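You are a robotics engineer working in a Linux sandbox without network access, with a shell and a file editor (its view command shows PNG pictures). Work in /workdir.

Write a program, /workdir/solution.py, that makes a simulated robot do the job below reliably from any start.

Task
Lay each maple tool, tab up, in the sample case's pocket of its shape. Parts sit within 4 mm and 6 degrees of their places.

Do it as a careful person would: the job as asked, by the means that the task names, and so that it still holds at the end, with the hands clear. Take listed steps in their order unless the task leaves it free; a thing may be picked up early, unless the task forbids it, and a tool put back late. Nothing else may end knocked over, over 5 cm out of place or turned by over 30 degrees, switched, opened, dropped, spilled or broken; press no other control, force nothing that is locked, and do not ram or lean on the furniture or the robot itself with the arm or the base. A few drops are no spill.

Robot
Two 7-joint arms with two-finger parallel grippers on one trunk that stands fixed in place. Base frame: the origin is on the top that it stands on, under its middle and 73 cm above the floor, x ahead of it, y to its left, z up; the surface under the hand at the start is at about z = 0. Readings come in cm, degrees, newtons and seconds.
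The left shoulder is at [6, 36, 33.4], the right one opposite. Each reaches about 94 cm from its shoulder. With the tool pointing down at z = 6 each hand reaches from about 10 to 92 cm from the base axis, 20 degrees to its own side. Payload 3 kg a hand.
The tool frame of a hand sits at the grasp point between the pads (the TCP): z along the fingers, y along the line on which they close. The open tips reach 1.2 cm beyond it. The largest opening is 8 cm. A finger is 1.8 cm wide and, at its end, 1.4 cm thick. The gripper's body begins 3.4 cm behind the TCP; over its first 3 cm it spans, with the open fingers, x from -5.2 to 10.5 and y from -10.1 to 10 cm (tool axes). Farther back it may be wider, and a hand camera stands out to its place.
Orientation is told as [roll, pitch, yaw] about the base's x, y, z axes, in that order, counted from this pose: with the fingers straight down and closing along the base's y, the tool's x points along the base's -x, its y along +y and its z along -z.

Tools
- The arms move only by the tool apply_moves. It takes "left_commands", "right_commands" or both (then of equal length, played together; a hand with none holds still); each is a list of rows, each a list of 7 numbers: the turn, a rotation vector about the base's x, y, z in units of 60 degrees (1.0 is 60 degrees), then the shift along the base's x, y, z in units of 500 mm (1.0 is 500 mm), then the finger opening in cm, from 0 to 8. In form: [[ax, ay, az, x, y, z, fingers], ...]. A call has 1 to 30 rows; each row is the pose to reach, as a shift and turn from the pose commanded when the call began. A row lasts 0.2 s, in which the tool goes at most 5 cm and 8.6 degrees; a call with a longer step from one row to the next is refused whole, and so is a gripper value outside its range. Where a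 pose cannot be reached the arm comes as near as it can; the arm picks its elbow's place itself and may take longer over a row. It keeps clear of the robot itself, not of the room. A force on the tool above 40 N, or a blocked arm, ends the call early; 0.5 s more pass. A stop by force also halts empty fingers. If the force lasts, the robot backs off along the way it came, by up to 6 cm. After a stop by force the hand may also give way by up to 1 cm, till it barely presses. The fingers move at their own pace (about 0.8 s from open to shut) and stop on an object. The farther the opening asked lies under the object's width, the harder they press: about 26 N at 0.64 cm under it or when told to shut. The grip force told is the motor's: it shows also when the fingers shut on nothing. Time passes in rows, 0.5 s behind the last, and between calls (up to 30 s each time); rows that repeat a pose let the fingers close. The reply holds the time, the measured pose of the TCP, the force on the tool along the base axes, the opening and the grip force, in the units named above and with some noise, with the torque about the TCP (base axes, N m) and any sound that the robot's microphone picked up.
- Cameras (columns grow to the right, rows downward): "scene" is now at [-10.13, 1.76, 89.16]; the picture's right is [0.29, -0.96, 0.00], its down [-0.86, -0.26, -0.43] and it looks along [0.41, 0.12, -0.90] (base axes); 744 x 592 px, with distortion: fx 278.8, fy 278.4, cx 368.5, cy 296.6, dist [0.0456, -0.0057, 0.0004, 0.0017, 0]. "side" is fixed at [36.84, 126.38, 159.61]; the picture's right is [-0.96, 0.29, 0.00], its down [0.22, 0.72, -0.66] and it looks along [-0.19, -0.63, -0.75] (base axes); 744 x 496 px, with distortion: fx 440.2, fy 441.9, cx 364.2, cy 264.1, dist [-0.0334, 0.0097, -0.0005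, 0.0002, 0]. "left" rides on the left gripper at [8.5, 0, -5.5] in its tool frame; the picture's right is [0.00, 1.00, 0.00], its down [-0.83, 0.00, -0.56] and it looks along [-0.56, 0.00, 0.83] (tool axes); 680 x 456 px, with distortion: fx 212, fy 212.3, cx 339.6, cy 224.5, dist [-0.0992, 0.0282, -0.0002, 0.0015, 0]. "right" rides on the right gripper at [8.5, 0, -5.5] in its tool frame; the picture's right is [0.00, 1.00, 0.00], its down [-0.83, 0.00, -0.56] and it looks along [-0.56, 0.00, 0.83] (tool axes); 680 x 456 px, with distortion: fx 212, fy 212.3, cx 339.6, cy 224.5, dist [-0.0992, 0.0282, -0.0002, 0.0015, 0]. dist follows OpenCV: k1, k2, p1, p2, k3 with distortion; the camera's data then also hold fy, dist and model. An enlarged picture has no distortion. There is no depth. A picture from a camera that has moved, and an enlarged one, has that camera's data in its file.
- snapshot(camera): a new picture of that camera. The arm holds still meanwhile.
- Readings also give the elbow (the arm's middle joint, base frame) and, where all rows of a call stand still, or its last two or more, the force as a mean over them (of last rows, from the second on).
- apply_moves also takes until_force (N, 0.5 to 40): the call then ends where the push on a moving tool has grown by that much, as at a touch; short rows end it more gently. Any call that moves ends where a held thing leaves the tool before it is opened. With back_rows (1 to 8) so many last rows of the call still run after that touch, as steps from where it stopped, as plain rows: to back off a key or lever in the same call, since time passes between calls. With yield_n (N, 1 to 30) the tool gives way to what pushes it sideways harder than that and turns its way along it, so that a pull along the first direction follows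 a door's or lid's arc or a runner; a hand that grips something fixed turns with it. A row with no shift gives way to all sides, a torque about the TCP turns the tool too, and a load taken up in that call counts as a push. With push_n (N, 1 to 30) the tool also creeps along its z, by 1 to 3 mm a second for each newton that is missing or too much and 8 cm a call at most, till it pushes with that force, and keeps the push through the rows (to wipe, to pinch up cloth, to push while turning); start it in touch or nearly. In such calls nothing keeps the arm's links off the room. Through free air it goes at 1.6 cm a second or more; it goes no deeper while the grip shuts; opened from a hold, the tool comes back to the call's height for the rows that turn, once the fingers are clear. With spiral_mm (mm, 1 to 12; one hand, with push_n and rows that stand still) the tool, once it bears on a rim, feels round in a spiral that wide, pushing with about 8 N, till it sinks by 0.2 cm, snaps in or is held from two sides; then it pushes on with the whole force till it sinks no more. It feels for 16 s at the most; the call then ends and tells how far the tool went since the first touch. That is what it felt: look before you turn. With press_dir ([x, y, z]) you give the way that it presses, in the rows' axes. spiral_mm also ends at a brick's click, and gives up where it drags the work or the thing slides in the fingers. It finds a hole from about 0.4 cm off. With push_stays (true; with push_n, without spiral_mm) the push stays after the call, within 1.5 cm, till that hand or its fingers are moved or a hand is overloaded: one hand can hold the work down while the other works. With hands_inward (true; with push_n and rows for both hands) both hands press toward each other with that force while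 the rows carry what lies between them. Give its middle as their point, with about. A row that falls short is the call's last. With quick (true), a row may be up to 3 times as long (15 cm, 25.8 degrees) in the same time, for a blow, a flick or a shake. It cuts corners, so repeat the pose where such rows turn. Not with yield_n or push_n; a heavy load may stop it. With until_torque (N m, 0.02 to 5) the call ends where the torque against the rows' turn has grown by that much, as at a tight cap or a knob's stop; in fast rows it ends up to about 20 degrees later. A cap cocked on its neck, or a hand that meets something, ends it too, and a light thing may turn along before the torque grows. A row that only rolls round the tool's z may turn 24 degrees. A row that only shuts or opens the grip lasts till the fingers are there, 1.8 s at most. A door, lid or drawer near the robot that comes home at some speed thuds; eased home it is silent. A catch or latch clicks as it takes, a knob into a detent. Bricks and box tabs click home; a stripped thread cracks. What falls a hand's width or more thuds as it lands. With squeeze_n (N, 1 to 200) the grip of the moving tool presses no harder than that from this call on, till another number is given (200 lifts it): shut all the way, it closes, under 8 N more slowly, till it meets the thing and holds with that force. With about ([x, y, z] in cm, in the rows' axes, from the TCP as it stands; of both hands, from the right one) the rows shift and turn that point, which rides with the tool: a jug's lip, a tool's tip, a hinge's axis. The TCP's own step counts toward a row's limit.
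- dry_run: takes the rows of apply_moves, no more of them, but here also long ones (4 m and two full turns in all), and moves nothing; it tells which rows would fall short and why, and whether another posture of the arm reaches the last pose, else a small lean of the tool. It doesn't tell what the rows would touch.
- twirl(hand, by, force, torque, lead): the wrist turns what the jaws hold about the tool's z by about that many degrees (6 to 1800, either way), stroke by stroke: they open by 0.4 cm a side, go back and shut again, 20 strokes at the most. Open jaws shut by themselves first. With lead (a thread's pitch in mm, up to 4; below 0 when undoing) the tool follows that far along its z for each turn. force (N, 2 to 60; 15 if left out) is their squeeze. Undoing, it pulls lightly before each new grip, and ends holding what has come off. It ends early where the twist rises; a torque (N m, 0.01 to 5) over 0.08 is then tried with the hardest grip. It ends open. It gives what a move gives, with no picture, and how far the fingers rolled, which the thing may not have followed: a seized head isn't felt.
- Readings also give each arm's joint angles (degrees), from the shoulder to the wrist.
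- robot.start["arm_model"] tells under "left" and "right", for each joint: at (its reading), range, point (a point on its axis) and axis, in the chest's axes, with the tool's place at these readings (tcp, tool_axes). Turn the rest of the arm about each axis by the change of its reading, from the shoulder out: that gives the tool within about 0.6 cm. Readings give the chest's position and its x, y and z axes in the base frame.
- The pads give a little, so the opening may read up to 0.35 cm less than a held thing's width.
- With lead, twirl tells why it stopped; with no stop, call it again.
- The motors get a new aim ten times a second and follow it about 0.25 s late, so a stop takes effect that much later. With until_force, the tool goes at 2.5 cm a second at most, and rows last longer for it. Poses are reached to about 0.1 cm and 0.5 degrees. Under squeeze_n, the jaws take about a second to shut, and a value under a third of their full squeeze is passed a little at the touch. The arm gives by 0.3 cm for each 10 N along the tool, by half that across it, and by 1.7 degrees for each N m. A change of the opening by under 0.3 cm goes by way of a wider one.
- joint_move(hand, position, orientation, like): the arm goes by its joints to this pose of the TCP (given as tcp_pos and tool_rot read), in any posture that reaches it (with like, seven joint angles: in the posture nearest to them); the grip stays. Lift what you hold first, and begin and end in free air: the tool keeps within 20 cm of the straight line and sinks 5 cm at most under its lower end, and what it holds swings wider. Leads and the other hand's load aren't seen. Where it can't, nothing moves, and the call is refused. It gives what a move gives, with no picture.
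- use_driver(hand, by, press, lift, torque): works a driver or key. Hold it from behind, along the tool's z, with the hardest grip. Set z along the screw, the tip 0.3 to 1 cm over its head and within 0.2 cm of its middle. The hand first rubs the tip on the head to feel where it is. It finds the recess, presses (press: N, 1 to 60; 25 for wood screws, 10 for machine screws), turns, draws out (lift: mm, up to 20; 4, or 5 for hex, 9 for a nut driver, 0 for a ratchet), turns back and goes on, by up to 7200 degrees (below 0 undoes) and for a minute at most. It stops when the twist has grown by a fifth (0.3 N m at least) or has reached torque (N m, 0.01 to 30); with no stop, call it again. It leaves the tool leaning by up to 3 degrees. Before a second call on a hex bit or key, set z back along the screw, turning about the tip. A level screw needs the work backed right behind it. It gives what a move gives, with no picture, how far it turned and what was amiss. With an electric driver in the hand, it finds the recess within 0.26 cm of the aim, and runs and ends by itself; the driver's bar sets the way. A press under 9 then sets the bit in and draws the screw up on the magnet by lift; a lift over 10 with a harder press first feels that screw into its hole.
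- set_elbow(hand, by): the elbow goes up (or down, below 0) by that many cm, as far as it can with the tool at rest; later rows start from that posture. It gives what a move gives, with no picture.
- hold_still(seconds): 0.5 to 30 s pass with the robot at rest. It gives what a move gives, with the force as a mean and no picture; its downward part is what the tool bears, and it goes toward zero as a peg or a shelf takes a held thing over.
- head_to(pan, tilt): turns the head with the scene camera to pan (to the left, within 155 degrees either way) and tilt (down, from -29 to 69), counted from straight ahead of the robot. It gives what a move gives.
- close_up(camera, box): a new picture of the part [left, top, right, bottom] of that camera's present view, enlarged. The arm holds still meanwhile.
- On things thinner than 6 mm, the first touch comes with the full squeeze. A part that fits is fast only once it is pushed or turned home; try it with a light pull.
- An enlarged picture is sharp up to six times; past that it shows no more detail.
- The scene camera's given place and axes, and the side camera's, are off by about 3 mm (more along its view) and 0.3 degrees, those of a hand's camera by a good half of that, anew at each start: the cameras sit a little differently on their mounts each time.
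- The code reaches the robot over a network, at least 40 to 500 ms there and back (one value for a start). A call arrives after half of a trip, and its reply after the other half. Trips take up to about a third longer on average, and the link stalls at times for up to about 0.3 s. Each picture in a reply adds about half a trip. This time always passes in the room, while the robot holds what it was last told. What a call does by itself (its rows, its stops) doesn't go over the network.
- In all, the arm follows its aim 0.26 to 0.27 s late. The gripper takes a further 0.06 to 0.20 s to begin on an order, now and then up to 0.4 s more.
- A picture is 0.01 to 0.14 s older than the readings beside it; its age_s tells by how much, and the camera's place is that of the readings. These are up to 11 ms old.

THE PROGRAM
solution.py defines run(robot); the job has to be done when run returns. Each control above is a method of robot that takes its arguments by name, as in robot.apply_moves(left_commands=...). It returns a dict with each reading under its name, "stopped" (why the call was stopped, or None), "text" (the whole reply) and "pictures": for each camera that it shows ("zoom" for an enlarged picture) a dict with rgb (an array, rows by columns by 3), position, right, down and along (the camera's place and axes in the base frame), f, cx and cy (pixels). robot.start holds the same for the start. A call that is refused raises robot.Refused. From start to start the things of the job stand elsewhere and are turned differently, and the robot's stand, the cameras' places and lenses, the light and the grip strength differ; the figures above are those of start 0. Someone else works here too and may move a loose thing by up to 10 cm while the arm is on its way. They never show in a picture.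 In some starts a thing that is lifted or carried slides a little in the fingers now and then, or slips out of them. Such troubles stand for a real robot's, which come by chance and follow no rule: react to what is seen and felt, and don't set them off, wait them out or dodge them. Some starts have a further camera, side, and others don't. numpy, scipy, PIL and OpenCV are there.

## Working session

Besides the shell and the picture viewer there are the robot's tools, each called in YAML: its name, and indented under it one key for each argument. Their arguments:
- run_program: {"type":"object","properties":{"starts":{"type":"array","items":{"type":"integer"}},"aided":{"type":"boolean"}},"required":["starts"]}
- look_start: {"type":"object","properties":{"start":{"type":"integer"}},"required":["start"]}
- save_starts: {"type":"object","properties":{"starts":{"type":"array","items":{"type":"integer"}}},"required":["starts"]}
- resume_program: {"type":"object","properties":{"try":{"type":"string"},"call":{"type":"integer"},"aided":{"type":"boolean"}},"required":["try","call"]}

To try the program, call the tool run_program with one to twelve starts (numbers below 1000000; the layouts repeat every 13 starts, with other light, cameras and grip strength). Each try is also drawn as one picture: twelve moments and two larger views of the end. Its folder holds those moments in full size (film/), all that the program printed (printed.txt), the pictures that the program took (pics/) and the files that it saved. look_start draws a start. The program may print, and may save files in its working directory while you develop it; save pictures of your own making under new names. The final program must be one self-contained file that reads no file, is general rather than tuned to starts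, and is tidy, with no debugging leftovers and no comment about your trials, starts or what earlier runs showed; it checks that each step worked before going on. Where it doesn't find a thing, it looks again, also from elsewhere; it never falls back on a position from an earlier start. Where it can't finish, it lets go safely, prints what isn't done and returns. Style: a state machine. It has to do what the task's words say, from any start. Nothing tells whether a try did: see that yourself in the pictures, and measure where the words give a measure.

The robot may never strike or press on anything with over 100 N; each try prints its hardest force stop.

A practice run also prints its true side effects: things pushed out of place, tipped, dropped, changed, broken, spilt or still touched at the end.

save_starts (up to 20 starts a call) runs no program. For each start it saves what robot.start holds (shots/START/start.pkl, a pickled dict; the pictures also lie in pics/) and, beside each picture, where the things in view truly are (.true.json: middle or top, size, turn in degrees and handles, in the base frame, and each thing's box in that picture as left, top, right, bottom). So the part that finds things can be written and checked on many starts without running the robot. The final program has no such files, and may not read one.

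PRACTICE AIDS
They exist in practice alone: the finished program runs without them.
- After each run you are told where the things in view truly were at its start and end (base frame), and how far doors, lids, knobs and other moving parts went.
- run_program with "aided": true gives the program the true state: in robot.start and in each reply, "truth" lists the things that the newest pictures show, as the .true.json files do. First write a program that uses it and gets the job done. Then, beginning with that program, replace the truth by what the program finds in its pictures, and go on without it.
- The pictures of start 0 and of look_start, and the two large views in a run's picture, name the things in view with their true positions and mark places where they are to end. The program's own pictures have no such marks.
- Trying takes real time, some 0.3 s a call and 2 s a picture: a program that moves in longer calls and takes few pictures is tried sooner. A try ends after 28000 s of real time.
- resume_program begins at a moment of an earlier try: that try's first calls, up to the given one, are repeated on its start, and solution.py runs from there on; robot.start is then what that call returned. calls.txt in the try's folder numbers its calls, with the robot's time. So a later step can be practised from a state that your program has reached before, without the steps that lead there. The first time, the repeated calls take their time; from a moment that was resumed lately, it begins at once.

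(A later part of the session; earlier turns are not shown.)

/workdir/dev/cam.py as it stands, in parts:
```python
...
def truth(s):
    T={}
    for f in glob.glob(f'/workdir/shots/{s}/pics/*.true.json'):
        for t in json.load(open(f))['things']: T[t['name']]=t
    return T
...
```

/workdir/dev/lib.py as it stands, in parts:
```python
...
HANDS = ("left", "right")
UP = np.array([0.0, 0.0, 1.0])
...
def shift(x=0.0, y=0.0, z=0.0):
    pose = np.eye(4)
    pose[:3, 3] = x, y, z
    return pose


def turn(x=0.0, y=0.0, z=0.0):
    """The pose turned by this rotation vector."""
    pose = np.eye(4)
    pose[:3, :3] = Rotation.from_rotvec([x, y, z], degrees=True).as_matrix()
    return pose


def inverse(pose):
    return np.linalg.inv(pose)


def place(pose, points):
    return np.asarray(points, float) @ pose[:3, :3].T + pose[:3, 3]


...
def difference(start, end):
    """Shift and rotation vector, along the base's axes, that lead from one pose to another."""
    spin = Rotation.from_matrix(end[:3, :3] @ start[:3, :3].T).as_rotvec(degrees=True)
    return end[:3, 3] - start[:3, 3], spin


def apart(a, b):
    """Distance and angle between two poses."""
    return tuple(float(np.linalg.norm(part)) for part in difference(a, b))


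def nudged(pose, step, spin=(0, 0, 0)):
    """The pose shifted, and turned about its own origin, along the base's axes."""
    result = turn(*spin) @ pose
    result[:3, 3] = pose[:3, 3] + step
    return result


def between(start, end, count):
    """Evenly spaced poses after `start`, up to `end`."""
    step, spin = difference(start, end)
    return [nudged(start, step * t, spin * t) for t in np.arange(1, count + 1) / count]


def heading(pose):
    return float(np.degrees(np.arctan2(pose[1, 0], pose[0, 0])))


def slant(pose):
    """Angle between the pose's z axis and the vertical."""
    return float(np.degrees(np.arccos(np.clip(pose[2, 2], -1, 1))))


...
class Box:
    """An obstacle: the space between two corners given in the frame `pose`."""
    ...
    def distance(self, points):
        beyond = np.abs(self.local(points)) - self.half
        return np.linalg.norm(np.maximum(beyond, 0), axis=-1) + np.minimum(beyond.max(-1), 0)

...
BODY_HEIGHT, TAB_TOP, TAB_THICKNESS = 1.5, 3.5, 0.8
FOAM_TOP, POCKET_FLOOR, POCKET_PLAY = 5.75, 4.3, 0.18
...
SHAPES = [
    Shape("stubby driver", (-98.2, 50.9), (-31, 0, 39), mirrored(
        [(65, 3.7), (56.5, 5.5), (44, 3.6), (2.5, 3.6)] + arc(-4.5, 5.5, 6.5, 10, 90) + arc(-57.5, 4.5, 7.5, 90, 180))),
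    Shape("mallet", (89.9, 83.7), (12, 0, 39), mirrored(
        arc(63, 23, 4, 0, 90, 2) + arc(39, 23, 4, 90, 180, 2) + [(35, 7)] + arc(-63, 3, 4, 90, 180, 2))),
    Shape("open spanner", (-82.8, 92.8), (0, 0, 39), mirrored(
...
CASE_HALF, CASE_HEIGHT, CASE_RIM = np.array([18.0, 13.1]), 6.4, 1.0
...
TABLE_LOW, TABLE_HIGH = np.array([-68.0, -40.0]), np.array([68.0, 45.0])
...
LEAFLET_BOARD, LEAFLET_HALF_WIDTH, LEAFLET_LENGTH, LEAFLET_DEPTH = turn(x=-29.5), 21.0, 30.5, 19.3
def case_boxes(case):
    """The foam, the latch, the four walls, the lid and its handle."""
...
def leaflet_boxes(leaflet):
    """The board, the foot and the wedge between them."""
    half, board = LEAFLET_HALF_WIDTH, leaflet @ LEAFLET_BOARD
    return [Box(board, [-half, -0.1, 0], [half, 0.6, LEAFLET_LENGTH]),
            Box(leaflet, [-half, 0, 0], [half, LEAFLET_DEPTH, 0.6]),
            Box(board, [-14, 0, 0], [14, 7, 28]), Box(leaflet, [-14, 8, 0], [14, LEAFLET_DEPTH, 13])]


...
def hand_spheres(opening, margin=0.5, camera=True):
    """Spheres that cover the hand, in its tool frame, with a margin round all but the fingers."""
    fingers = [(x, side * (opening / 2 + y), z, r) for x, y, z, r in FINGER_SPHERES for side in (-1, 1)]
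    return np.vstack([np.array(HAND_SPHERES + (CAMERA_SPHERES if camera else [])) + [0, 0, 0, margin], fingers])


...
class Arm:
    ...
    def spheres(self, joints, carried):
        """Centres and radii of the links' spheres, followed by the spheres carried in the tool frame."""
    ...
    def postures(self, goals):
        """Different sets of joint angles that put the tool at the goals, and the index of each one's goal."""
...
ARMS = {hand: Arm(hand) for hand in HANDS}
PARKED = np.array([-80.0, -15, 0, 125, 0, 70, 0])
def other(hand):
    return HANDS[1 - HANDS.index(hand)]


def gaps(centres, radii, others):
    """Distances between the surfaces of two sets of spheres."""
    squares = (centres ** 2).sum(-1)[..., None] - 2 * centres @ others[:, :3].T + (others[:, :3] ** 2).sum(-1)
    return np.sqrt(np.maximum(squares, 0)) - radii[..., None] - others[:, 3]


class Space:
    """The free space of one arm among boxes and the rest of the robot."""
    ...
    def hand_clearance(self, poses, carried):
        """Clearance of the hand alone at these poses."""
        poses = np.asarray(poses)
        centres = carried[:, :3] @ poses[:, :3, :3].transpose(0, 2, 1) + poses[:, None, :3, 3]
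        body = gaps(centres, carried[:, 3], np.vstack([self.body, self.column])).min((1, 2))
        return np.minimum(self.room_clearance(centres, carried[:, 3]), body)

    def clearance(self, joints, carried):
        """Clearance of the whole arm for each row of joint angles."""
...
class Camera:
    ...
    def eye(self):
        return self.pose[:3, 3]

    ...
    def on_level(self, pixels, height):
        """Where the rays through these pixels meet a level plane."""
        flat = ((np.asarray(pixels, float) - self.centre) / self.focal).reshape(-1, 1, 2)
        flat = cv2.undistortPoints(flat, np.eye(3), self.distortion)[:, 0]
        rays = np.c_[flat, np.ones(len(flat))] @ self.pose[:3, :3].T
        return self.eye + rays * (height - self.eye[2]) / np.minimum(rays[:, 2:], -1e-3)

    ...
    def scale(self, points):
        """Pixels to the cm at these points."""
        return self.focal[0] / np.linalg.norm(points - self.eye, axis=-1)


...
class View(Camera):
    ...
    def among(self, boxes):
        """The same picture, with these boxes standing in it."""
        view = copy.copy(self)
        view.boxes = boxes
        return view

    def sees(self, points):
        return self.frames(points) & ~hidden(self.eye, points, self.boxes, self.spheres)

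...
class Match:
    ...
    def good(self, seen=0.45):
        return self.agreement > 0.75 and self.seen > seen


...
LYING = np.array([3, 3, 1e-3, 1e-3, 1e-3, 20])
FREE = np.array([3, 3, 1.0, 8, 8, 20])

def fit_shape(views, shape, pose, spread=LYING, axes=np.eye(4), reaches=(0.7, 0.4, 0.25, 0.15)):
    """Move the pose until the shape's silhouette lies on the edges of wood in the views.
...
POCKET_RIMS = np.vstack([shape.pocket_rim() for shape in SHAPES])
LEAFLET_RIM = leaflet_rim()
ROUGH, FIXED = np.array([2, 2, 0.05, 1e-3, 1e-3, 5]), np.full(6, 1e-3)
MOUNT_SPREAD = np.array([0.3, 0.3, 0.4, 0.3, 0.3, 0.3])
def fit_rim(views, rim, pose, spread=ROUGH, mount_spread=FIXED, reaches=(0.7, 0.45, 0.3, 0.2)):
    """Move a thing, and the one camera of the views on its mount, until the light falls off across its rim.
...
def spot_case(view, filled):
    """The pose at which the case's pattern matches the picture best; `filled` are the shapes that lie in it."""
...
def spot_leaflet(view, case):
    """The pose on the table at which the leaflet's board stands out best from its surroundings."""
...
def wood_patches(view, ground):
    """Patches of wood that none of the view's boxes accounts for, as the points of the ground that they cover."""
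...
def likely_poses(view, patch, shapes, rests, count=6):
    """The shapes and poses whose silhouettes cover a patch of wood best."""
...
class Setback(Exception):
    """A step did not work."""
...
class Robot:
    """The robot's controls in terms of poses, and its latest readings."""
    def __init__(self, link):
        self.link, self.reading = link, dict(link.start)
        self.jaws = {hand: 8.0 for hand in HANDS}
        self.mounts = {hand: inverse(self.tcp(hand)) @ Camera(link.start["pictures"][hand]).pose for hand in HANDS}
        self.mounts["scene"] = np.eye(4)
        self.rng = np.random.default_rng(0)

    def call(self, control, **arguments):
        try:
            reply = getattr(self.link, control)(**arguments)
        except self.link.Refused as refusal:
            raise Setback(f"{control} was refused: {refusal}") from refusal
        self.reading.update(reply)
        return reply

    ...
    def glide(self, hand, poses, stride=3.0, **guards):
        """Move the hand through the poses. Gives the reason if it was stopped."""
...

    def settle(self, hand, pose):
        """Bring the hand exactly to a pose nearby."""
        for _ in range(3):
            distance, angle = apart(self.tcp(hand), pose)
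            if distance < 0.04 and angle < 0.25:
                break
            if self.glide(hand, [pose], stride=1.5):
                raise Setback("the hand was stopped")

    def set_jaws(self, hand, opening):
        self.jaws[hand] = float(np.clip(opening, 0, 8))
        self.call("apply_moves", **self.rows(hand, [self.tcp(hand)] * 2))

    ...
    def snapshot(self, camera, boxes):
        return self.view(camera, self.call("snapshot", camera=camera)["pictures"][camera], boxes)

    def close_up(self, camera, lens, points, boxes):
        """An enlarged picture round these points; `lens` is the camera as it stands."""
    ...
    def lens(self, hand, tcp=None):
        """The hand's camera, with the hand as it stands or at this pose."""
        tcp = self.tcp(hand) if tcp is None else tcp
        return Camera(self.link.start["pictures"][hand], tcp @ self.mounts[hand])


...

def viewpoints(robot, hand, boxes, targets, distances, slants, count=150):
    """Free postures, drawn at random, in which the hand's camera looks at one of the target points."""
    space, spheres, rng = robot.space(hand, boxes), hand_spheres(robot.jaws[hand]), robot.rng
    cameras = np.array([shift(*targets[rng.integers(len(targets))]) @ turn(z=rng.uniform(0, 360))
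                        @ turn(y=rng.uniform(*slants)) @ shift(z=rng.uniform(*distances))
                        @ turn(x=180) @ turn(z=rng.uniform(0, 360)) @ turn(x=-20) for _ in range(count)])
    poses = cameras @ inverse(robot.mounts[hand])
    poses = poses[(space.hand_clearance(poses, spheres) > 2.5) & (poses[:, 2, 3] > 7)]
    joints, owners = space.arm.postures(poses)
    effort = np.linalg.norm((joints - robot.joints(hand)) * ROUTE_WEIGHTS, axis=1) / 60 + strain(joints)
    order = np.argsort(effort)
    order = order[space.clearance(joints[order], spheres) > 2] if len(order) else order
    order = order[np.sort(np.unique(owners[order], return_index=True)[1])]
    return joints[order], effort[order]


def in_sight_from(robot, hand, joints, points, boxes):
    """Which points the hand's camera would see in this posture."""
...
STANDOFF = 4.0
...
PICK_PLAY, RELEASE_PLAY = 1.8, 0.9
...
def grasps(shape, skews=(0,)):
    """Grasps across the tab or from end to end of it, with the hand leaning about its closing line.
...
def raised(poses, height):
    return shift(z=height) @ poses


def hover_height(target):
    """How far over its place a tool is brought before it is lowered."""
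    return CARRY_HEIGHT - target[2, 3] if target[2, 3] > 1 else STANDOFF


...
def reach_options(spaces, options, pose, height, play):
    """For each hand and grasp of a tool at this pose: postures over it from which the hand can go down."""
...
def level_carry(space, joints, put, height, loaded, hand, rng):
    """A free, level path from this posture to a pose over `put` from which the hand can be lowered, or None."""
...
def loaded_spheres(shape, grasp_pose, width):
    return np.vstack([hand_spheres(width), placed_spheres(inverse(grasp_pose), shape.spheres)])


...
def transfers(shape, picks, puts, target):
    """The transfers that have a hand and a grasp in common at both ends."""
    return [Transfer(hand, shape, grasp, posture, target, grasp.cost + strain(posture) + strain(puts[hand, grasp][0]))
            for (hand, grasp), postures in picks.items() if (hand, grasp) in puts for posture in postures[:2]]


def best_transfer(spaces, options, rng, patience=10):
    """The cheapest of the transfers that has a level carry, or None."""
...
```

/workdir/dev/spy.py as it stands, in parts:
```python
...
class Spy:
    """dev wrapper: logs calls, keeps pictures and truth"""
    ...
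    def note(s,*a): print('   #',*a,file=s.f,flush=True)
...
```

```bash
cd /workdir/src; python - <<'E'
p='/workdir/src/40_robot.py';s=open(p).read()
s=s.replace('''        self.rng = np.random.default_rng(0)
''','''        self.rng = np.random.default_rng(0)
''')
i=s.index("    def settle(self");j=s.index("    def set_jaws")
s=s[:i]+'''    def move(self, hand, poses, stride=3.0, **guards):
        """Move the hand through poses that should be free."""
        stopped = self.glide(hand, poses, stride, **guards)
        if stopped:
            raise Setback(f"the {hand} hand was stopped: {stopped}")

    def settle(self, hand, pose, point):
        """Bring the hand to a pose nearby, so that what it holds at `point` is within a hair of its place."""
        for share in (1, 0.8, 0.6, 0.6):
            step, spin = difference(self.tcp(hand) @ shift(*point), pose @ shift(*point))
            if np.linalg.norm(step[:2]) < 0.05 and abs(step[2]) < 0.2 and np.abs(spin).max() < 0.5:
                break
            step, spin = difference(self.tcp(hand), pose)
            self.move(hand, [nudged(self.tcp(hand), share * step, share * spin)], stride=1.5)

'''+s[j:]
open(p,'w').write(s)
E
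cat > 55_scene.py <<'E'


# ---------------------------------------------------------------- what is known of the table

class Scene:
    """The case, the leaflet, the tools that have been found, and the places that have not been looked at."""

    def __init__(self, case):
        self.case, self.leaflet = case, None
        self.tools, self.seated = {}, set()
        (left, front), (right, back) = TABLE_LOW + 1, TABLE_HIGH
        self.cells = np.mgrid[left:right:2, front:back:2, 0:1].reshape(3, -1).T
        self.cells[(np.abs(self.cells[:, :2]) < CASE_HALF).all(1), 2] = FOAM_TOP
        self.curiosity = np.ones(len(self.cells))

    @property
    def missing(self):
        return [shape for shape in SHAPES if shape not in self.tools]

    def seats(self, shape):
        return [self.case @ seat for seat in shape.seats]

    def furniture(self):
        wall = Box(self.case, [-300, TABLE_HIGH[1], 0], [300, TABLE_HIGH[1] + 30, 200])
        return case_boxes(self.case) + [wall] + (leaflet_boxes(self.leaflet) if self.leaflet is not None else [])

    def boxes(self, without=None, margin=0.1):
        return self.furniture() + [box for shape, pose in self.tools.items() if shape is not without
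                                   for box in shape.boxes(pose, margin)]

    def ground(self, view, pixels):
        """Where the rays through these pixels meet the foam or the table; not a number if they miss both."""
        foam, table = view.on_level(pixels, FOAM_TOP), view.on_level(pixels, 0)
        on_foam = (np.abs(place(inverse(self.case), foam)[:, :2]) < CASE_HALF - CASE_RIM).all(1)
        local = place(inverse(self.case), table)[:, :2]
        table[((local < TABLE_LOW - 3) | (local > TABLE_HIGH + 3)).any(1)] = np.nan
        return np.where(on_foam[:, None], foam, table)

    def spots(self):
        return place(self.case, self.cells) + 0.5 * UP

    def wonder(self, point, radius, weight=1.0):
        """Mark the surroundings of a point as worth a look."""
        near = np.linalg.norm((self.spots() - point)[:, :2], axis=1) < radius
        self.curiosity[near] = np.maximum(self.curiosity[near], weight)

    def lose(self, shape, point):
        """Forget where a tool is; it is likely to be near this point."""
        self.tools.pop(shape, None)
        self.seated.discard(shape)
        self.wonder(point, 16)
        self.wonder(point, 8, 3)
E
cat > 60_job.py <<'E'


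# ---------------------------------------------------------------- the job

TOUCH, BUMP = 3.0, 6.0
MOST_ATTEMPTS, MOST_SETBACKS = 10, 60


class Job:
    """A state machine: each state is a method that gives the next one."""

    def __init__(self, link):
        self.robot, self.scene = Robot(link), None
        self.transfer, self.held = None, None
        self.attempts = {shape: 0 for shape in SHAPES}
        self.setbacks = self.searches = self.inspections = 0

    def run(self):
        state = self.clear_view
        while state is not None:
            try:
                state = state()
            except Setback as setback:
                print(f"{state.__name__}: {setback}")
                self.setbacks += 1
                state = self.recover if self.setbacks < MOST_SETBACKS and state != self.finish else None

    # ---- helpers

    def travel(self, hand, joints):
        """Take an arm to a posture, well over whatever lies on the table."""
        robot = self.robot
        litter = Box(np.eye(4), [-20, -100, -5], [90, 100, TAB_TOP])
        robot.travel(hand, joints, self.scene.boxes() + [litter], hand_spheres(robot.jaws[hand]))

    def park(self, *hands):
        for hand in hands:
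            if apart(self.robot.tcp(hand), ARMS[hand].tcp(PARKED))[0] > 3:
                self.travel(hand, PARKED)

    def locate_leaflet(self, view):
        boxes = case_boxes(self.scene.case)
        guess = spot_leaflet(view, self.scene.case)
        frame = place(guess @ LEAFLET_BOARD, [(x, 0, z) for x in (-25, 25) for z in (-4, 34)])
        close = self.robot.close_up("scene", view, frame, boxes)
        pose, _, agreement = fit_rim([close], LEAFLET_RIM, guess, ROUGH * [3, 3, 0.1, 1, 1, 3],
                                     reaches=(2.5, 1.5, 0.8, 0.4))
        if agreement > 0.3:
            self.scene.leaflet = pose

    def case_close_up(self, lens, case):
        frame = place(case, [(x, y, FOAM_TOP) for x in (-20, 20) for y in (-15, 15)])
        return self.robot.close_up("scene", lens, frame, self.scene.boxes() if self.scene else [])

    def tool_close_up(self, camera, lens, shape, pose):
        points = place(pose, shape.corners)
        frame = np.vstack([points + step for step in 1.2 * np.vstack([np.eye(3), -np.eye(3)])])
        return self.robot.close_up(camera, lens, frame, self.scene.boxes(without=shape))

    def recognise(self, camera, lens, patch):
        """The tool that a patch of wood belongs to, or None."""
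        scene, middle = self.scene, patch.mean(0)
        frame = middle + [(x, y, z) for x in (-9, 9) for y in (-9, 9) for z in (0, 3)]
        view = self.robot.close_up(camera, lens, frame, scene.boxes(margin=0.4))
        patches = [other for other in wood_patches(view, scene.ground)
                   if np.linalg.norm(other - middle, axis=1).min() < 2.5]
        if not patches:
            return None
        guesses = likely_poses(view, patches[0], SHAPES, lambda shape: [np.eye(4)])
        matches = [fit_shape([view], shape, pose) for shape, pose in guesses]
        best = max(matches, key=lambda match: match.score, default=None)
        return best if best and best.good(seen=0.55) else None

    def look(self, camera):
        """Find the tools in this camera's sight that are not accounted for."""
        scene, tried, puzzles = self.scene, [], []
        view = self.robot.snapshot(camera, [])
        while scene.missing:
            view = view.among(scene.boxes(margin=0.7))
            patches = [patch for patch in wood_patches(view, scene.ground) if view.scale(patch[0]) > 2
                       and all(np.linalg.norm(patch.mean(0) - point) > 1.5 for point in tried)]
            if not patches:
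                break
            tried.append(patches[0].mean(0))
            match = self.recognise(camera, view, patches[0])
            if match:
                scene.tools[match.shape] = match.pose
                scene.seated.discard(match.shape)
            else:
                puzzles.append(tried[-1])
        spots = scene.spots()
        before = scene.curiosity.copy()
        scene.curiosity[view.sees(spots) & (view.scale(spots) > 2)] = 0
        for point in puzzles:
            scene.wonder(point, 4, 4)
        return view

    def best_viewpoint(self, hands, points, weights, distances, slants):
        """The hand and posture that show most of the weighted points, or None."""
        robot, boxes, options = self.robot, self.scene.boxes(), []
        targets = points[robot.rng.choice(len(points), 100, p=weights / weights.sum())]
        for hand in hands:
            space = Space(hand, boxes)
            for joints, effort in zip(*viewpoints(robot, space, targets, distances, slants)):
                worth = weights[in_sight_from(robot, hand, joints, points, boxes)].sum()
                options.append((worth / (4 + effort), hand, joints))
        worth, hand, joints = max(options, key=lambda option: option[0], default=(0, None, None))
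        return (hand, joints) if worth > 0 else None

    # ---- states: getting to know the table

    def clear_view(self):
        """Take both hands up and aside, over anything that may stand on the table."""
        robot = self.robot
        unknown = [Box(np.eye(4), *span) for span in (
            ([25, -80, 0], [90, 80, 33]), ([70, -300, 0], [90, 300, 200]), ([-20, -90, 0], [80, 90, 8]))]
        for hand in HANDS:
            x, _, z = robot.tcp(hand)[:3, 3]
            lifted = raised(robot.tcp(hand), max(38 - z, 0))
            robot.glide(hand, [lifted, nudged(lifted, [min(48 - x, 0), 0, 0])])
        for hand in sorted(HANDS, key=lambda hand: ARMS[hand].mirror * robot.tcp(hand)[1, 3]):
            robot.travel(hand, PARKED, unknown, hand_spheres(8))
        return self.find_case

    def find_case(self):
        for pan, tilt in ((0, 62), (25, 55), (-25, 55), (0, 45)):
            self.robot.call("head_to", pan=pan, tilt=tilt)
            view = self.robot.snapshot("scene", [])
            guess = spot_case(view, self.scene.seated if self.scene else [])
            case, _, agreement = fit_rim([self.case_close_up(view, guess)], POCKET_RIMS, guess)
            if agreement > 0.5:
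                self.scene = self.scene or Scene(case)
                self.scene.case = case
                self.locate_leaflet(view)
                return self.calibrate
        print("The sample case was not found.")
        return self.finish

    def calibrate(self):
        """Look at the pockets from several sides, to learn where exactly the case and the hands' cameras are."""
        robot, scene, views = self.robot, self.scene, {}
        for hand in HANDS:
            self.park(other(hand))
            views[hand] = self.views_of_case(hand)
        spread, reaches = ROUGH * [1, 1, 0.1, 1, 1, 1], (1.0, 0.7, 0.45, 0.3, 0.2, 0.2)
        fits = [fit_rim(views[hand], POCKET_RIMS, shift(z=-scene.case[2, 3]) @ scene.case, spread, MOUNT_SPREAD * 2,
                        reaches) for hand in HANDS]
        if min(agreement for _, _, agreement in fits) < 0.5:
            raise Setback("the hands' cameras do not see the case where the head's camera does")
        scene.case = between(fits[0][0], fits[1][0], 2)[0]
        for hand in HANDS:
            robot.mounts[hand] = fit_rim(views[hand], POCKET_RIMS, scene.case, FIXED, MOUNT_SPREAD * 2, reaches)[1]
        return self.survey

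    def views_of_case(self, hand, count=5):
        robot, boxes, views = self.robot, self.scene.boxes(), []
        points = place(self.scene.case, POCKET_RIMS[::25, :3]) + 0.1 * UP

        def worth(joints, effort):
            camera = robot.lens(hand, ARMS[hand].tcp(joints)).pose
            novelty = min((np.hypot(*np.divide(apart(camera, view.pose), (12, 60))) for view in views), default=1)
            return in_sight_from(robot, hand, joints, points, boxes).mean() * min(novelty, 2) - effort / 12

        for _ in range(3 * count):
            options = list(zip(*viewpoints(robot, Space(hand, boxes), points, (13, 24), (0, 40))))
            if options and len(views) < count:
                self.travel(hand, max(options, key=lambda option: worth(*option))[0])
                views.append(robot.snapshot(hand, boxes))
        if not views:
            raise Setback(f"the {hand} hand cannot look into the case")
        return views

    def survey(self):
        """Look over the table from the head."""
        robot, scene = self.robot, self.scene
        self.park(*HANDS)
        view = robot.snapshot("scene", [])
        _, mount, agreement = fit_rim([self.case_close_up(view, scene.case)], POCKET_RIMS, scene.case, FIXED,
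                                      MOUNT_SPREAD * 4, (1.0, 0.7, 0.45, 0.3, 0.2))
        if agreement < 0.5:
            return self.find_case
        robot.mounts["scene"] = mount
        self.locate_leaflet(view)
        self.look("scene")
        return self.choose

    def search(self):
        """Look with a hand where the head cannot see."""
        scene = self.scene
        self.searches += 1
        spots = scene.spots()
        covered = np.any([box.distance(spots) < 0.2 for box in scene.boxes()], 0)
        weights = scene.curiosity * ~covered
        found = weights.any() and self.best_viewpoint(HANDS, spots[weights > 0], weights[weights > 0], (18, 38), (0, 50))
        if not found:
            scene.curiosity[:] = 1
            return self.survey
        hand, joints = found
        self.park(other(hand))
        self.travel(hand, joints)
        self.look(hand)
        return self.choose

    # ---- states: moving a tool

    def choose(self):
        scene = self.scene
        if scene.missing and self.searches < 25:
            return self.search
        for shape in SHAPES:
            if shape in scene.tools and shape not in scene.seated and self.attempts[shape] < MOST_ATTEMPTS:
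                self.transfer = plan_transfer(scene, shape, self.robot.rng)
                if self.transfer:
                    self.attempts[shape] += 1
                    return self.approach
        return self.inspect

    def approach(self):
        """Bring the open hand over the tool, and look where exactly the tool is."""
        robot, scene, transfer = self.robot, self.scene, self.transfer
        hand, shape, expected = transfer.hand, transfer.shape, scene.tools[transfer.shape]
        self.park(other(hand))
        self.travel(hand, transfer.posture)
        robot.set_jaws(hand, transfer.grasp.width + PICK_PLAY)
        match = fit_shape([self.tool_close_up(hand, robot.lens(hand), shape, expected)], shape, expected)
        if not match.good(seen=0.2):
            print(f"The {shape.name} is not where it was.")
            scene.lose(shape, expected[:3, 3])
            self.searches = 0
            self.look(hand)
            return self.choose
        scene.tools[shape] = match.pose
        return self.grasp if apart(match.pose, expected)[0] < 0.8 else self.choose

    def grasp(self):
        robot, scene, transfer = self.robot, self.scene, self.transfer
        hand, shape = transfer.hand, transfer.shape
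        pose = scene.tools[shape] @ transfer.grasp.pose
        robot.move(hand, [raised(pose, STANDOFF * 0.6)])
        robot.move(hand, [pose], stride=0.5, until_force=BUMP)
        robot.set_jaws(hand, 0)
        if not -0.5 < robot.width(hand) - transfer.grasp.width < 0.35:
            raise Setback(f"the jaws closed to {robot.width(hand)} cm on the {shape.name}")
        self.held = inverse(robot.tcp(hand)) @ scene.tools.pop(shape)
        return self.carry

    def measure_held(self):
        """Look how the tool sits in the fingers."""
        robot, hand, shape = self.robot, self.transfer.hand, self.transfer.shape
        tcp = robot.tcp(hand)
        view = self.tool_close_up(hand, robot.lens(hand), shape, tcp @ self.held)
        match = fit_shape([view], shape, tcp @ self.held)
        slid = fit_shape([view], shape, tcp @ self.held, SLID, tcp)
        if slid.agreement > match.agreement + 0.1:
            match = slid
        if match.agreement < 0.6:
            raise Setback(f"the {shape.name} does not sit in the fingers as it should")
        self.held = inverse(tcp) @ match.pose

    def carry(self):
        robot, transfer = self.robot, self.transfer
        hand, shape, target = transfer.hand, transfer.shape, transfer.target
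        robot.move(hand, [raised(robot.tcp(hand), STANDOFF)], stride=1.2)
        self.measure_held()
        grip, width = inverse(self.held), transfer.grasp.width
        path = level_carry(robot.space(hand, self.scene.boxes()), robot.joints(hand), target @ transfer.grasp.pose,
                           hover_height(target), loaded_spheres(shape, grip, width),
                           hand_spheres(width + RELEASE_PLAY), robot.rng)
        if path is None:
            raise Setback(f"there is no way to carry the {shape.name}")
        robot.move(hand, path)
        return self.seat if target[2, 3] > 1 else self.set_down

    def seat(self):
        """Lower the tool into its pocket; where it meets the foam instead, line it up anew."""
        robot, hand, target = self.robot, self.transfer.hand, self.transfer.target
        depth = FOAM_TOP - POCKET_FLOOR
        self.measure_held()
        robot.move(hand, [raised(target @ inverse(self.held), depth + 0.7)], stride=1.0)
        for offset in ((0, 0), (0, 0), (0.12, 0), (-0.12, 0), (0, 0.12), (0, -0.12)):
            self.measure_held()
            goal = target @ shift(*offset) @ inverse(self.held)
            robot.settle(hand, raised(goal, depth + 0.4), self.held[:3, 3])
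            robot.glide(hand, [raised(goal, -0.4)], stride=0.2, until_force=TOUCH)
            if (robot.tcp(hand) @ self.held)[2, 3] < POCKET_FLOOR + 0.5:
                return self.release
            robot.move(hand, [raised(goal, depth + 0.5)])
        raise Setback(f"the {self.transfer.shape.name} does not go into its pocket")

    def set_down(self):
        robot, hand = self.robot, self.transfer.hand
        self.measure_held()
        goal = self.transfer.target @ inverse(self.held)
        robot.move(hand, [raised(goal, 1.2)], stride=1.0)
        robot.glide(hand, [raised(goal, -0.5)], stride=0.25, until_force=TOUCH)
        return self.release

    def release(self):
        """Let go, rise, and look how the tool lies."""
        robot, scene, hand, shape = self.robot, self.scene, self.transfer.hand, self.transfer.shape
        target, self.held = self.transfer.target, None
        robot.set_jaws(hand, self.transfer.grasp.width + RELEASE_PLAY)
        scene.tools[shape] = target
        robot.move(hand, [raised(robot.tcp(hand), hover_height(target))], stride=1.2)
        match = fit_shape([self.tool_close_up(hand, robot.lens(hand), shape, target)], shape, target)
        if not match.good(seen=0.1):
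            scene.lose(shape, target[:3, 3])
            self.searches = 0
        elif target[2, 3] > 1:
            scene.seated.add(shape)
            print(f"The {shape.name} is in its pocket.")
        else:
            scene.tools[shape] = match.pose
        return self.choose

    def recover(self):
        robot, transfer = self.robot, self.transfer
        if self.scene is None:
            return self.clear_view
        if transfer:
            hand, shape = transfer.hand, transfer.shape
            if self.held is not None and robot.width(hand) > 0.3:
                robot.glide(hand, [raised(robot.tcp(hand), 1.5 - robot.tcp(hand)[2, 3])], stride=0.4, until_force=TOUCH)
            if robot.jaws[hand] == 0:
                self.scene.lose(shape, robot.tcp(hand)[:3, 3])
                self.searches = 0
                robot.set_jaws(hand, transfer.grasp.width + PICK_PLAY)
            self.held = self.transfer = None
            robot.glide(hand, [raised(robot.tcp(hand), STANDOFF)], stride=1.2)
        return self.choose

    # ---- states: ending

    def inspect(self):
        self.park(*HANDS)
        view = self.case_close_up(self.robot.snapshot("scene", []), self.scene.case)
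        return self.finish

    def finish(self):
        left = [shape.name for shape in SHAPES if not self.scene or shape not in self.scene.seated]
        print(f"Not in the case: {', '.join(left)}." if left else "All tools are in their pockets.")


def run(robot):
    Job(robot).run()
E
python - <<'E'
p='/workdir/src/45_look.py';s=open(p).read()
s=s.replace("def viewpoints(robot, hand, boxes, targets,","def viewpoints(robot, space, targets,")
s=s.replace("    space, spheres, rng = robot.space(hand, boxes), hand_spheres(robot.jaws[hand]), robot.rng\n","    hand, rng = space.arm.hand, robot.rng\n    spheres = hand_spheres(robot.jaws[hand])\n")
open(p,'w').write(s)
p='/workdir/src/30_vision.py';s=open(p).read()
s=s.replace("FREE = np.array","SLID = np.array([1.5, 0.1, 1.0, 1, 20, 2])\nFREE = np.array")
open(p,'w').write(s)
E
cat >> 50_plan.py <<'E'


def open_spots(scene, shape, rng, count):
    """Poses on the table, drawn at random, at which a tool would lie well clear of everything."""
    spots = place(scene.case, rng.uniform([*TABLE_LOW + 12, 0], [TABLE_HIGH[0] - 12, 12, 0], (400, 3)))
    room = np.min([box.distance(spots + UP) for box in scene.boxes(without=shape)], 0) - shape.radius
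    reach = np.min([np.linalg.norm(spots - arm.base[:3, 3], axis=1) for arm in ARMS.values()], 0)
    merit = np.minimum(room, 5) - np.maximum(26 - reach, 0) - np.maximum(18 - np.linalg.norm(spots, axis=1), 0)
    order = np.argsort(-merit + rng.uniform(0, 2, len(spots)))
    return [shift(*spots[index, :2]) @ turn(z=rng.uniform(0, 360)) for index in order[room[order] > 1.5][:count]]


def plan_transfer(scene, shape, rng):
    """A transfer of the tool to its pocket, or else to a place from which there is one. None if there is neither."""
    spaces = {hand: Space(hand, scene.boxes(without=shape)) for hand in HANDS}
    options = grasps(shape)
    picks = reach_options(spaces, options, scene.tools[shape], STANDOFF, PICK_PLAY)
    seats = [(reach_options(spaces, options, seat, hover_height(seat), RELEASE_PLAY), seat)
             for seat in scene.seats(shape)]

    def to_pocket(starts):
        return best_transfer(spaces, [option for puts, seat in seats for option in transfers(shape, starts, puts, seat)],
                             rng)

    direct = to_pocket(picks)
    if direct or not picks:
        return direct
    useful = list({grasp: None for found in (picks, *(puts for puts, _ in seats)) for _, grasp in found})
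    for spot in open_spots(scene, shape, rng, 25):
        there = reach_options(spaces, useful, spot, STANDOFF, PICK_PLAY)
        first = transfers(shape, picks, there, spot)
        first = first and to_pocket(there) and best_transfer(spaces, first, rng, patience=4)
        if first:
            return first
    return None
E
cd ../dev; cat > devrun.py <<'E'
"""dev wrapper round the real job: logs truth beside the estimates and keeps the views"""
import pickle,time,traceback,lib
from lib import *
from spy import Spy
np.set_printoptions(precision=2,suppress=True,linewidth=170)
def tpose(t): return shift(*t['centre'][:2],t['foot_top_z'][0] if t.get('tilt',0)<2 else t['centre'][2]-1.75)@turn(z=t['yaw'])
def err(a,b): d,r=difference(b,a);return np.r_[d,r]
def go(link,keep=True,setup=None):
    link=Spy(link);J=Job(link);R=J.robot;T=link.T;out=[]
    orig=R.view
    def view(camera,picture,boxes):
        v=orig(camera,picture,boxes);v.idx=len(out);v.call=link.n
        pic={k:x for k,x in picture.items() if k!='rgb'};pic['jpg']=cv2.imencode('.png',picture['rgb'])[1] if keep else None
        out.append(dict(tag=J.tag,call=link.n,hand=camera,pic=pic,carrier=v.carrier,mount=v.mount,spheres=v.spheres,truth=dict(T),
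            held=J.held,shape=J.transfer and J.transfer.shape.name,case=J.scene and J.scene.case,leaflet=J.scene and J.scene.leaflet,tools=J.scene and {s.name:p for s,p in J.scene.tools.items()},fits=[]))
        return v
    R.view=view
    fs=lib.fit_shape
    def fit(views,shape,pose,spread=LYING,*a,**k):
        m=fs(views,shape,pose,spread,*a,**k);t=T.get('maple '+shape.name)
        out[views[0].idx]['fits'].append((shape.name,pose,m.pose,m.agreement,m.seen))
        if J.tag not in('survey','search','look') or m.good(.55):
            link.note('fit',shape.name,'view',views[0].idx,f'ag {m.agreement:.2f} seen {m.seen:.2f} moved',err(m.pose,pose),*(('err',err(m.pose,tpose(t)),'tilt',t.get('tilt')) if t else ()))
        return m
    lib.fit_shape=fit
    fr=lib.fit_rim
    def rim(views,r,pose,*a,**k):
        p,m,g=fr(views,r,pose,*a,**k);link.note('rim',len(r),p[:3,3],round(heading(p),2),'mount',err(m,views[0].mount),round(g,2));return p,m,g
    lib.fit_rim=rim
    def wrap(name):
        f=getattr(J,name)
        def g(*a,**k):
            old=J.tag;J.tag=name;t0=time.process_time();tr=J.transfer
            if name!='look': link.note('STATE',name,tr.shape.name if tr else '')
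            try: r=f(*a,**k)
            except Setback as e: link.note('SETBACK',name,e);raise
            if name=='look': J.tag=old
            if name=='choose' and J.transfer is not tr and J.transfer:
                tr=J.transfer;link.note('PLAN',tr.shape.name,tr.hand,'w',round(tr.grasp.width,1),'gcost',round(tr.grasp.cost,1),'cost',round(tr.cost,1),'slant',round(180-slant(tr.grasp.pose)),'to',tr.target[:3,3],tr.posture.round(),'cpu',round(time.process_time()-t0,1))
            return r
        g.__name__=name;setattr(J,name,g)
    J.tag=''
    for n in STATES:
        if hasattr(J,n): wrap(n)
    if setup: setup(J,link)
    try: J.run()
    except Exception: traceback.print_exc(file=link.f);link.f.flush();print(traceback.format_exc())
    link.note('cpu',time.process_time())
    pickle.dump(out,open('out.pkl','wb'))
STATES='clear_view find_case calibrate survey search choose approach grasp carry seat set_down release recover inspect finish look examine rescue drag'.split()
E
python build.py; cat > ../solution.py <<'E'
import sys; sys.path.insert(0,'/workdir/dev')
import devrun
def run(link): devrun.go(link)
E
cat > feas.py <<'E'
from cam import *
from lib import *
import time,sys
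np.set_printoptions(precision=1,suppress=True,linewidth=150)
S={s.name:s for s in SHAPES}
def tpose(t): return shift(*t['centre'][:2])@turn(z=t['yaw'])
LEAF={0:(63.8,-22.6,-91),3:(65.9,-24.6,-90),4:(64,-45,-90),5:(61.8,-48.2,-91),8:(64,-45,-90),9:(65,-42.1,-90),11:(64,-45,-90)}
def world(s):
    T=truth(s);sc=Scene(tpose(T['sample case']))
    l=T.get('leaflet');x,y,a=(*l['centre'][:2],l['yaw']) if l else LEAF[s]
    sc.leaflet=shift(x,y)@turn(z=a)@shift(0,-9.65)
    sc.tools={sh:tpose(T['maple '+sh.name]) for sh in SHAPES}
    return sc
if __name__=='__main__':
  rng=np.random.default_rng(0)
  for s in map(int,sys.argv[1:]):
    sc=world(s)
    for sh in SHAPES:
      for k in range(4):
        t0=time.time();p=sc.tools[sh];tr=plan_transfer(sc,sh,rng);tm=round(time.time()-t0,1)
        if tr is None: print(s,sh.name,p[:2,3],round(heading(p)),'NONE',tm,flush=True);break
        if tr.cost>5 or tr.target[2,3]<1 or k: print(s,sh.name,p[:2,3],round(heading(p)),tr.hand,round(tr.grasp.cost,1),round(tr.cost,1),tr.posture.round(),'stage' if tr.target[2,3]<1 else '',tr.target[:2,3],tm,flush=True)
        sc.tools[sh]=tr.target
        if tr.target[2,3]>1: break
      sc.tools[sh]=sc.seats(sh)[0]
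E
export OMP_NUM_THREADS=1 OPENBLAS_NUM_THREADS=1; time (python feas.py 0 1 2 3 4 5 6 > r1.txt 2>&1 &  python feas.py 7 8 9 10 11 12 > r2.txt 2>&1; wait); cat r1.txt r2.txt | grep 'NONE\|stage\|rror'
```

```text
0 stubby driver [ 16.8 -25. ] -55 left 3.8 4.5 [ 80.  30.   0. 120.  20.  27. -82.] stage [ 13.7 -13.2] 2.6
0 mallet [12.  51.7] -26 left 6.3 8.3 [-65.   0.  -0. 169.  -1.  51.  -0.] stage [14.9 75.7] 0.4
1 stubby driver [ 11.6 -50.9] -120 right 7.2 8.7 [-44.   4.  -2. 168. -15.  57.  -3.] stage [ 22.  -65.6] 0.6
1 mallet [ 4.6 20.1] -108 NONE 9.2
1 open spanner [ 21.9 -36.6] 150 NONE 8.3
1 dusting brush [ 52.8 -25.3] -55 NONE 0.4
1 pocket level [59.  -4.4] -92 NONE 0.7
2 open spanner [ 17.8 -24.1] -106 left 0.8 1.0 [ 78.  32.   1. 119.  12.  20. -38.] stage [ 27.3 -10.7] 6.9
2 angle key [ 9.7 -9.3] 69 left 2.5 3.7 [  69.   27.   21.  125.  -22.   61. -185.] stage [28.3 55.4] 0.8
3 mallet [ 8.1 21. ] -116 NONE 6.0
3 open spanner [  4.4 -15.3] 4 left 3.8 4.8 [ 52.  32.  39. 125. -28.  43.  25.] stage [  6.3 -13.8] 5.2
3 pocket level [57.8 28.9] 107 left 4.2 5.4 [ -2.  26.  -1. 130.  84.  49.  31.] stage [41.6 57.8] 2.0
4 stubby driver [ 11.8 -21.8] 123 NONE 0.1
4 open spanner [ 22.8 -35.2] -91 left 6.3 6.9 [51. 70. 32. 56.  7. 75. 64.] stage [40. 54.] 0.8
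5 mallet [ 5.3 22.1] -143 NONE 5.8
5 dusting brush [  1.9 -20.4] 139 NONE 19.3
6 stubby driver [  9.6 -55.3] -123 right 4.2 6.3 [-90.   6.  -3. 166.  28.  57.   5.] stage [  8.5 -74.8] 0.5
7 tape measure [13.  25.4] -73 NONE 0.4
7 magnifier [47.6 -7.1] 48 left 0.0 0.0 [ 44.  32.   0. 116.   0.  32.  92.] stage [ 33.5 -13.4] 5.9
7 clamp [54.8 40. ] 113 NONE 0.2
8 mallet [21.7 45.8] 3 left 3.3 4.6 [-19.   2.  -3. 166. -15.  51.  -5.] stage [27.5 54.5] 0.5
8 open spanner [ 11.9 -21.5] -78 NONE 2.5
8 pocket level [17.5 24.1] -35 NONE 0.8
8 angle key [ 19.6 -36.9] -63 right 7.2 10.2 [ 13.   5.  -2. 167. -15.  57.  -3.] stage [ 34.7 -34.3] 1.3
9 open spanner [ 22.9 -30. ] -82 right 7.2 9.4 [ 14.   9.   1. 160.   6.  61.   2.] stage [ 26.9 -53.7] 0.3
9 pocket level [56.1  7.7] -46 NONE 0.7
9 angle key [ 50.  -19.5] 70 NONE 0.5
10 stubby driver [  2.5 -15.2] -71 NONE 18.1
10 mallet [22.3 46.4] -19 left 6.3 8.0 [-47.   2.   5. 166.  23.  50.   7.] stage [12.  75.7] 0.4
10 open spanner [14.  -1.9] -95 left 4.2 4.8 [109.  33. -26. 121.   3.  78. -17.] stage [15.1 73.2] 6.2
11 mallet [26.6 34.7] 172 left 3.3 4.6 [  5.   3.  -0. 164.  -3.  52.  -1.] stage [34.8 36.2] 0.7
12 open spanner [ 22. -56.] -153 right 2.5 5.6 [-35.  -1.  -7. 169. -53.  36. -19.] stage [ 16.5 -65.7] 0.8
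12 angle key [  5.5 -23.1] -54 NONE 0.4
real	2m8.631s
user	3m21.608s
sys	0m13.923s
```

```bash
cd /workdir/dev; cat > dbg.py <<'E'
from feas import *
rng=np.random.default_rng(0)
def why(sp,j,HS):
    C,r=sp.arm.spheres(j,HS);C=C[0];link=np.r_[sp.arm.sphere_link,np.full(len(HS),8)]
    g=gaps(C,r,sp.body);g[link<3]=99;i,k=np.unravel_index(g.argmin(),g.shape)
    D=np.array([np.where(link>=2,b.distance(C)-r-(link<7),99) for b in sp.boxes]);b,i2=np.unravel_index(D.argmin(),D.shape)
    return f'cl {sp.clearance(j,HS)[0]:.1f} body L{link[i]} {sp.body[k]} {g.min():.1f}; box{b} L{link[i2]} {D.min():.1f}'
for s,n in [(1,'mallet'),(1,'open spanner'),(3,'mallet'),(4,'stubby driver'),(5,'dusting brush'),(7,'tape measure'),(8,'open spanner'),(8,'pocket level'),(10,'stubby driver'),(12,'angle key')]:
    sc=world(s);sh=S[n]
    for o in SHAPES[:SHAPES.index(sh)]: sc.tools[o]=sc.seats(o)[0]
    spaces={h:Space(h,sc.boxes(without=sh)) for h in HANDS};G=grasps(sh)
    picks=reach_options(spaces,G,sc.tools[sh],STANDOFF,PICK_PLAY)
    puts=reach_options(spaces,G,sc.seats(sh)[0],4.8,RELEASE_PLAY)
    print('==',s,n,sc.tools[sh][:2,3],round(heading(sc.tools[sh])),'case',sc.case[:2,3],'picks',len(picks),'puts',[(h,round(g.cost,1)) for h,g in puts][:8])
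    for (h,g),P in list(picks.items())[:3]: print('   ',h,round(g.cost,1),P[0].round(),why(spaces[h],P[0],loaded_spheres(sh,g.pose,g.width)))
    if not picks:
        for h in HANDS:
            for w in {g.width for g in G}:
                P=sc.tools[sh]@np.array([g.pose for g in G if g.width==w]);HS=hand_spheres(w+PICK_PLAY);c=spaces[h].hand_clearance(P,HS)
                ok=c>-1;J,ow=spaces[h].arm.postures(P[ok])
                print('   ',h,w,'hand',c.max().round(1),(c>0).sum(),'ik',len(J),*( (J[np.argmax(spaces[h].clearance(J,HS))].round(),why(spaces[h],J[np.argmax(spaces[h].clearance(J,HS))],HS)) if len(J) else ()))
E
python dbg.py
```

```text
== 1 mallet [ 4.6 20.1] -108 case [ 32.5 -10. ] picks 4 puts [('left', 3.0), ('left', 4.8), ('left', 3.8), ('left', 5.6), ('left', 6.4), ('left', 4.7), ('left', 7.2), ('left', 5.5)]
    right 1.7 [ 82.  26.   4. 131. -64.   7.  75.] cl -1.7 body L8 [ 6.  36.   4.1 10.8] -1.7; box37 L8 3.0
    right 0.0 [ 55.  32.  35. 125. -35.  33.  44.] cl -1.7 body L8 [ 6.  36.   4.1 10.8] -1.7; box37 L8 5.2
    right 1.8 [ 54.  32.  36. 125. -34.  33.  43.] cl -1.7 body L8 [ 6.  36.   4.1 10.8] -1.7; box37 L8 5.5
== 1 open spanner [ 21.9 -36.6] 150 case [ 32.5 -10. ] picks 4 puts [('left', 3.8), ('left', 5.6), ('left', 4.7), ('left', 6.4), ('left', 6.3), ('left', 8.1), ('left', 7.2), ('left', 8.9)]
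    right 5.9 [-17.   5.   2. 164.  13.  60.   3.] cl -2.1 body L8 [ -1.  -36.    5.    8.7] 6.9; box5 L8 3.8
    right 4.2 [-16.   6.   2. 165.  14.  58.   3.] cl -2.1 body L8 [ -1.  -36.    5.    8.7] 6.9; box5 L8 3.1
    right 3.3 [-115.   36.   81.  170.  -37.   57.   42.] cl -2.1 body L8 [ -1.  -36.    5.    8.7] 6.9; box5 L8 3.4
== 3 mallet [ 8.1 21. ] -116 case [32.5 10. ] picks 14 puts [('left', 4.8), ('left', 3.0), ('left', 5.6), ('left', 3.8), ('left', 4.7), ('left', 6.4), ('left', 5.5), ('left', 7.2)]
    left 8.9 [ 56.   2.   3. 169.  30.  57.   6.] cl -1.5 body L8 [ 2.  31.   1.   5.3] 3.9; box1 L8 2.4
    left 7.2 [ 56.   4.   4. 169.  31.  56.   5.] cl -1.5 body L8 [ 2.  31.   1.   5.3] 3.9; box1 L8 2.2
    left 8.1 [-11. -50.  94. 170.  70.  88. -19.] cl -1.4 body L5 [-5.8  0.  34.   3.7] 2.9; box1 L8 3.4
== 4 stubby driver [ 11.8 -21.8] 123 case [32.5  0. ] picks 0 puts [('left', 5.6), ('left', 3.8), ('left', 3.0), ('left', 4.8), ('left', 5.6), ('left', 3.8), ('left', 5.5), ('left', 4.7)]
    left 0.8 hand -1.4 0 ik 0
    left 3.9 hand -0.8 0 ik 8 [ 16.  70.  56. 119.  -8.  15.  89.] cl -0.8 body L8 [  6.  -36.   16.4  10.3] 0.3; box0 L8 -0.8
    right 0.8 hand -1.4 0 ik 0
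    right 3.9 hand -0.7 0 ik 15 [ 63.  16. -13. 166.  20.  50.  -5.] cl -0.8 body L8 [  2.  -31.    1.    5.3] 7.4; box0 L8 -0.8
== 5 dusting brush [  1.9 -20.4] 139 case [27.5 -5. ] picks 2 puts [('left', 1.8), ('left', 0.0), ('left', 2.6), ('left', 0.8), ('left', 3.4), ('left', 1.7), ('left', 0.8), ('left', 2.6)]
    right 5.9 [120.   2.  -2. 169. -19.  58.  -4.] cl 0.3 body L8 [ -1.  -36.    5.    8.7] 2.3; box37 L8 5.2
    right 4.2 [119.   4.  -2. 169. -20.  56.  -3.] cl 0.3 body L8 [ -1.  -36.    5.    8.7] 1.5; box37 L8 5.1
== 7 tape measure [13.  25.4] -73 case [32.5 20. ] picks 0 puts [('left', 5.1), ('left', 4.2), ('left', 3.3), ('left', 2.5), ('left', 3.4), ('left', 1.7), ('left', 2.6), ('left', 0.8)]
    left 0.8 hand -0.7 0 ik 0
    left 2.7 hand -3.5 0 ik 0
    right 0.8 hand -0.7 0 ik 8 [ 107.   40.  -20.  115.   99.   19. -107.] cl -0.7 body L8 [ 6.  36.  10.1 10.6] -0.7; box1 L8 -0.4
    right 2.7 hand -3.5 0 ik 0
== 8 open spanner [ 11.9 -21.5] -78 case [32.5  0. ] picks 1 puts [('left', 5.6), ('left', 3.8), ('left', 4.7), ('left', 6.4), ('left', 8.1), ('left', 6.3), ('left', 7.2), ('left', 8.9)]
    left 2.6 [ 84.  27.  -0. 128.  -3.  15.   9.] cl -1.8 body L8 [  6.  -36.    4.1  10.8] -1.8; box2 L8 4.1
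== 8 pocket level [17.5 24.1] -35 case [32.5  0. ] picks 0 puts [('left', 0.0), ('left', 1.8), ('left', 2.6), ('left', 0.8), ('left', 3.4), ('left', 1.7), ('left', 4.2), ('left', 2.5)]
    left 0.8 hand -0.1 0 ik 18 [  24.   11.    2.  169. -139.    0.  -51.] cl -0.1 body L8 [-1.  36.   5.   8.7] 7.7; box4 L8 1.0
    left 3.0 hand -1.7 0 ik 0
    right 0.8 hand -0.1 0 ik 40 [ 73.  37.   3. 114.  58.  31.  59.] cl -0.4 body L8 [ 6.  36.  16.4 10.3] -0.3; box4 L8 -0.4
    right 3.0 hand -1.7 0 ik 0
== 10 stubby driver [  2.5 -15.2] -71 case [32.5 20. ] picks 11 puts [('left', 5.6), ('left', 3.8), ('left', 4.8), ('left', 5.6), ('right', 3.8), ('right', 5.6), ('right', 3.0), ('right', 4.8)]
    left 1.7 [ 66.  27.  27. 126.  -6.  49.  26.] cl 0.1 body L5 [-6.6  0.  38.   3.7] 0.1; box37 L8 4.0
    left 1.7 [  66.   27.   27.  126.   -6.   49. -154.] cl 0.1 body L8 [  6.  -36.   10.1  10.6] 0.1; box37 L8 5.4
    left 3.4 [ 66.  27.  27. 125.  -6.  50.  26.] cl 0.3 body L5 [-6.6  0.  38.   3.7] 0.3; box37 L8 4.7
== 12 angle key [  5.5 -23.1] -54 case [ 32.5 -10. ] picks 0 puts [('left', 2.6), ('left', 0.8), ('left', 3.4), ('left', 1.7), ('left', 0.0), ('left', 1.8), ('left', 4.2), ('left', 2.5)]
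    left 0.8 hand 0.3 2 ik 40 [  45.   45.   46.  122. -105.   41.  115.] cl 0.1 body L8 [  6.  -36.   10.1  10.6] 0.1; box37 L5 3.5
    left 3.3 hand -0.4 0 ik 32 [ 44.  44.  40. 121.  76.  21.  35.] cl -0.4 body L8 [  6.  -36.    4.1  10.8] -0.4; box2 L8 1.1
    right 0.8 hand 0.8 3 ik 21 [-16. -23. 135. 168.  10.  46. -22.] cl -1.0 body L6 [-2.6  0.  18.   3.7] -1.0; box37 L6 3.4
    right 3.3 hand -0.4 0 ik 22 [ 32.  14.  28. 170.  19.  46.   7.] cl -0.3 body L8 [  2.  -31.    1.    5.3] 3.2; box2 L8 1.1
```

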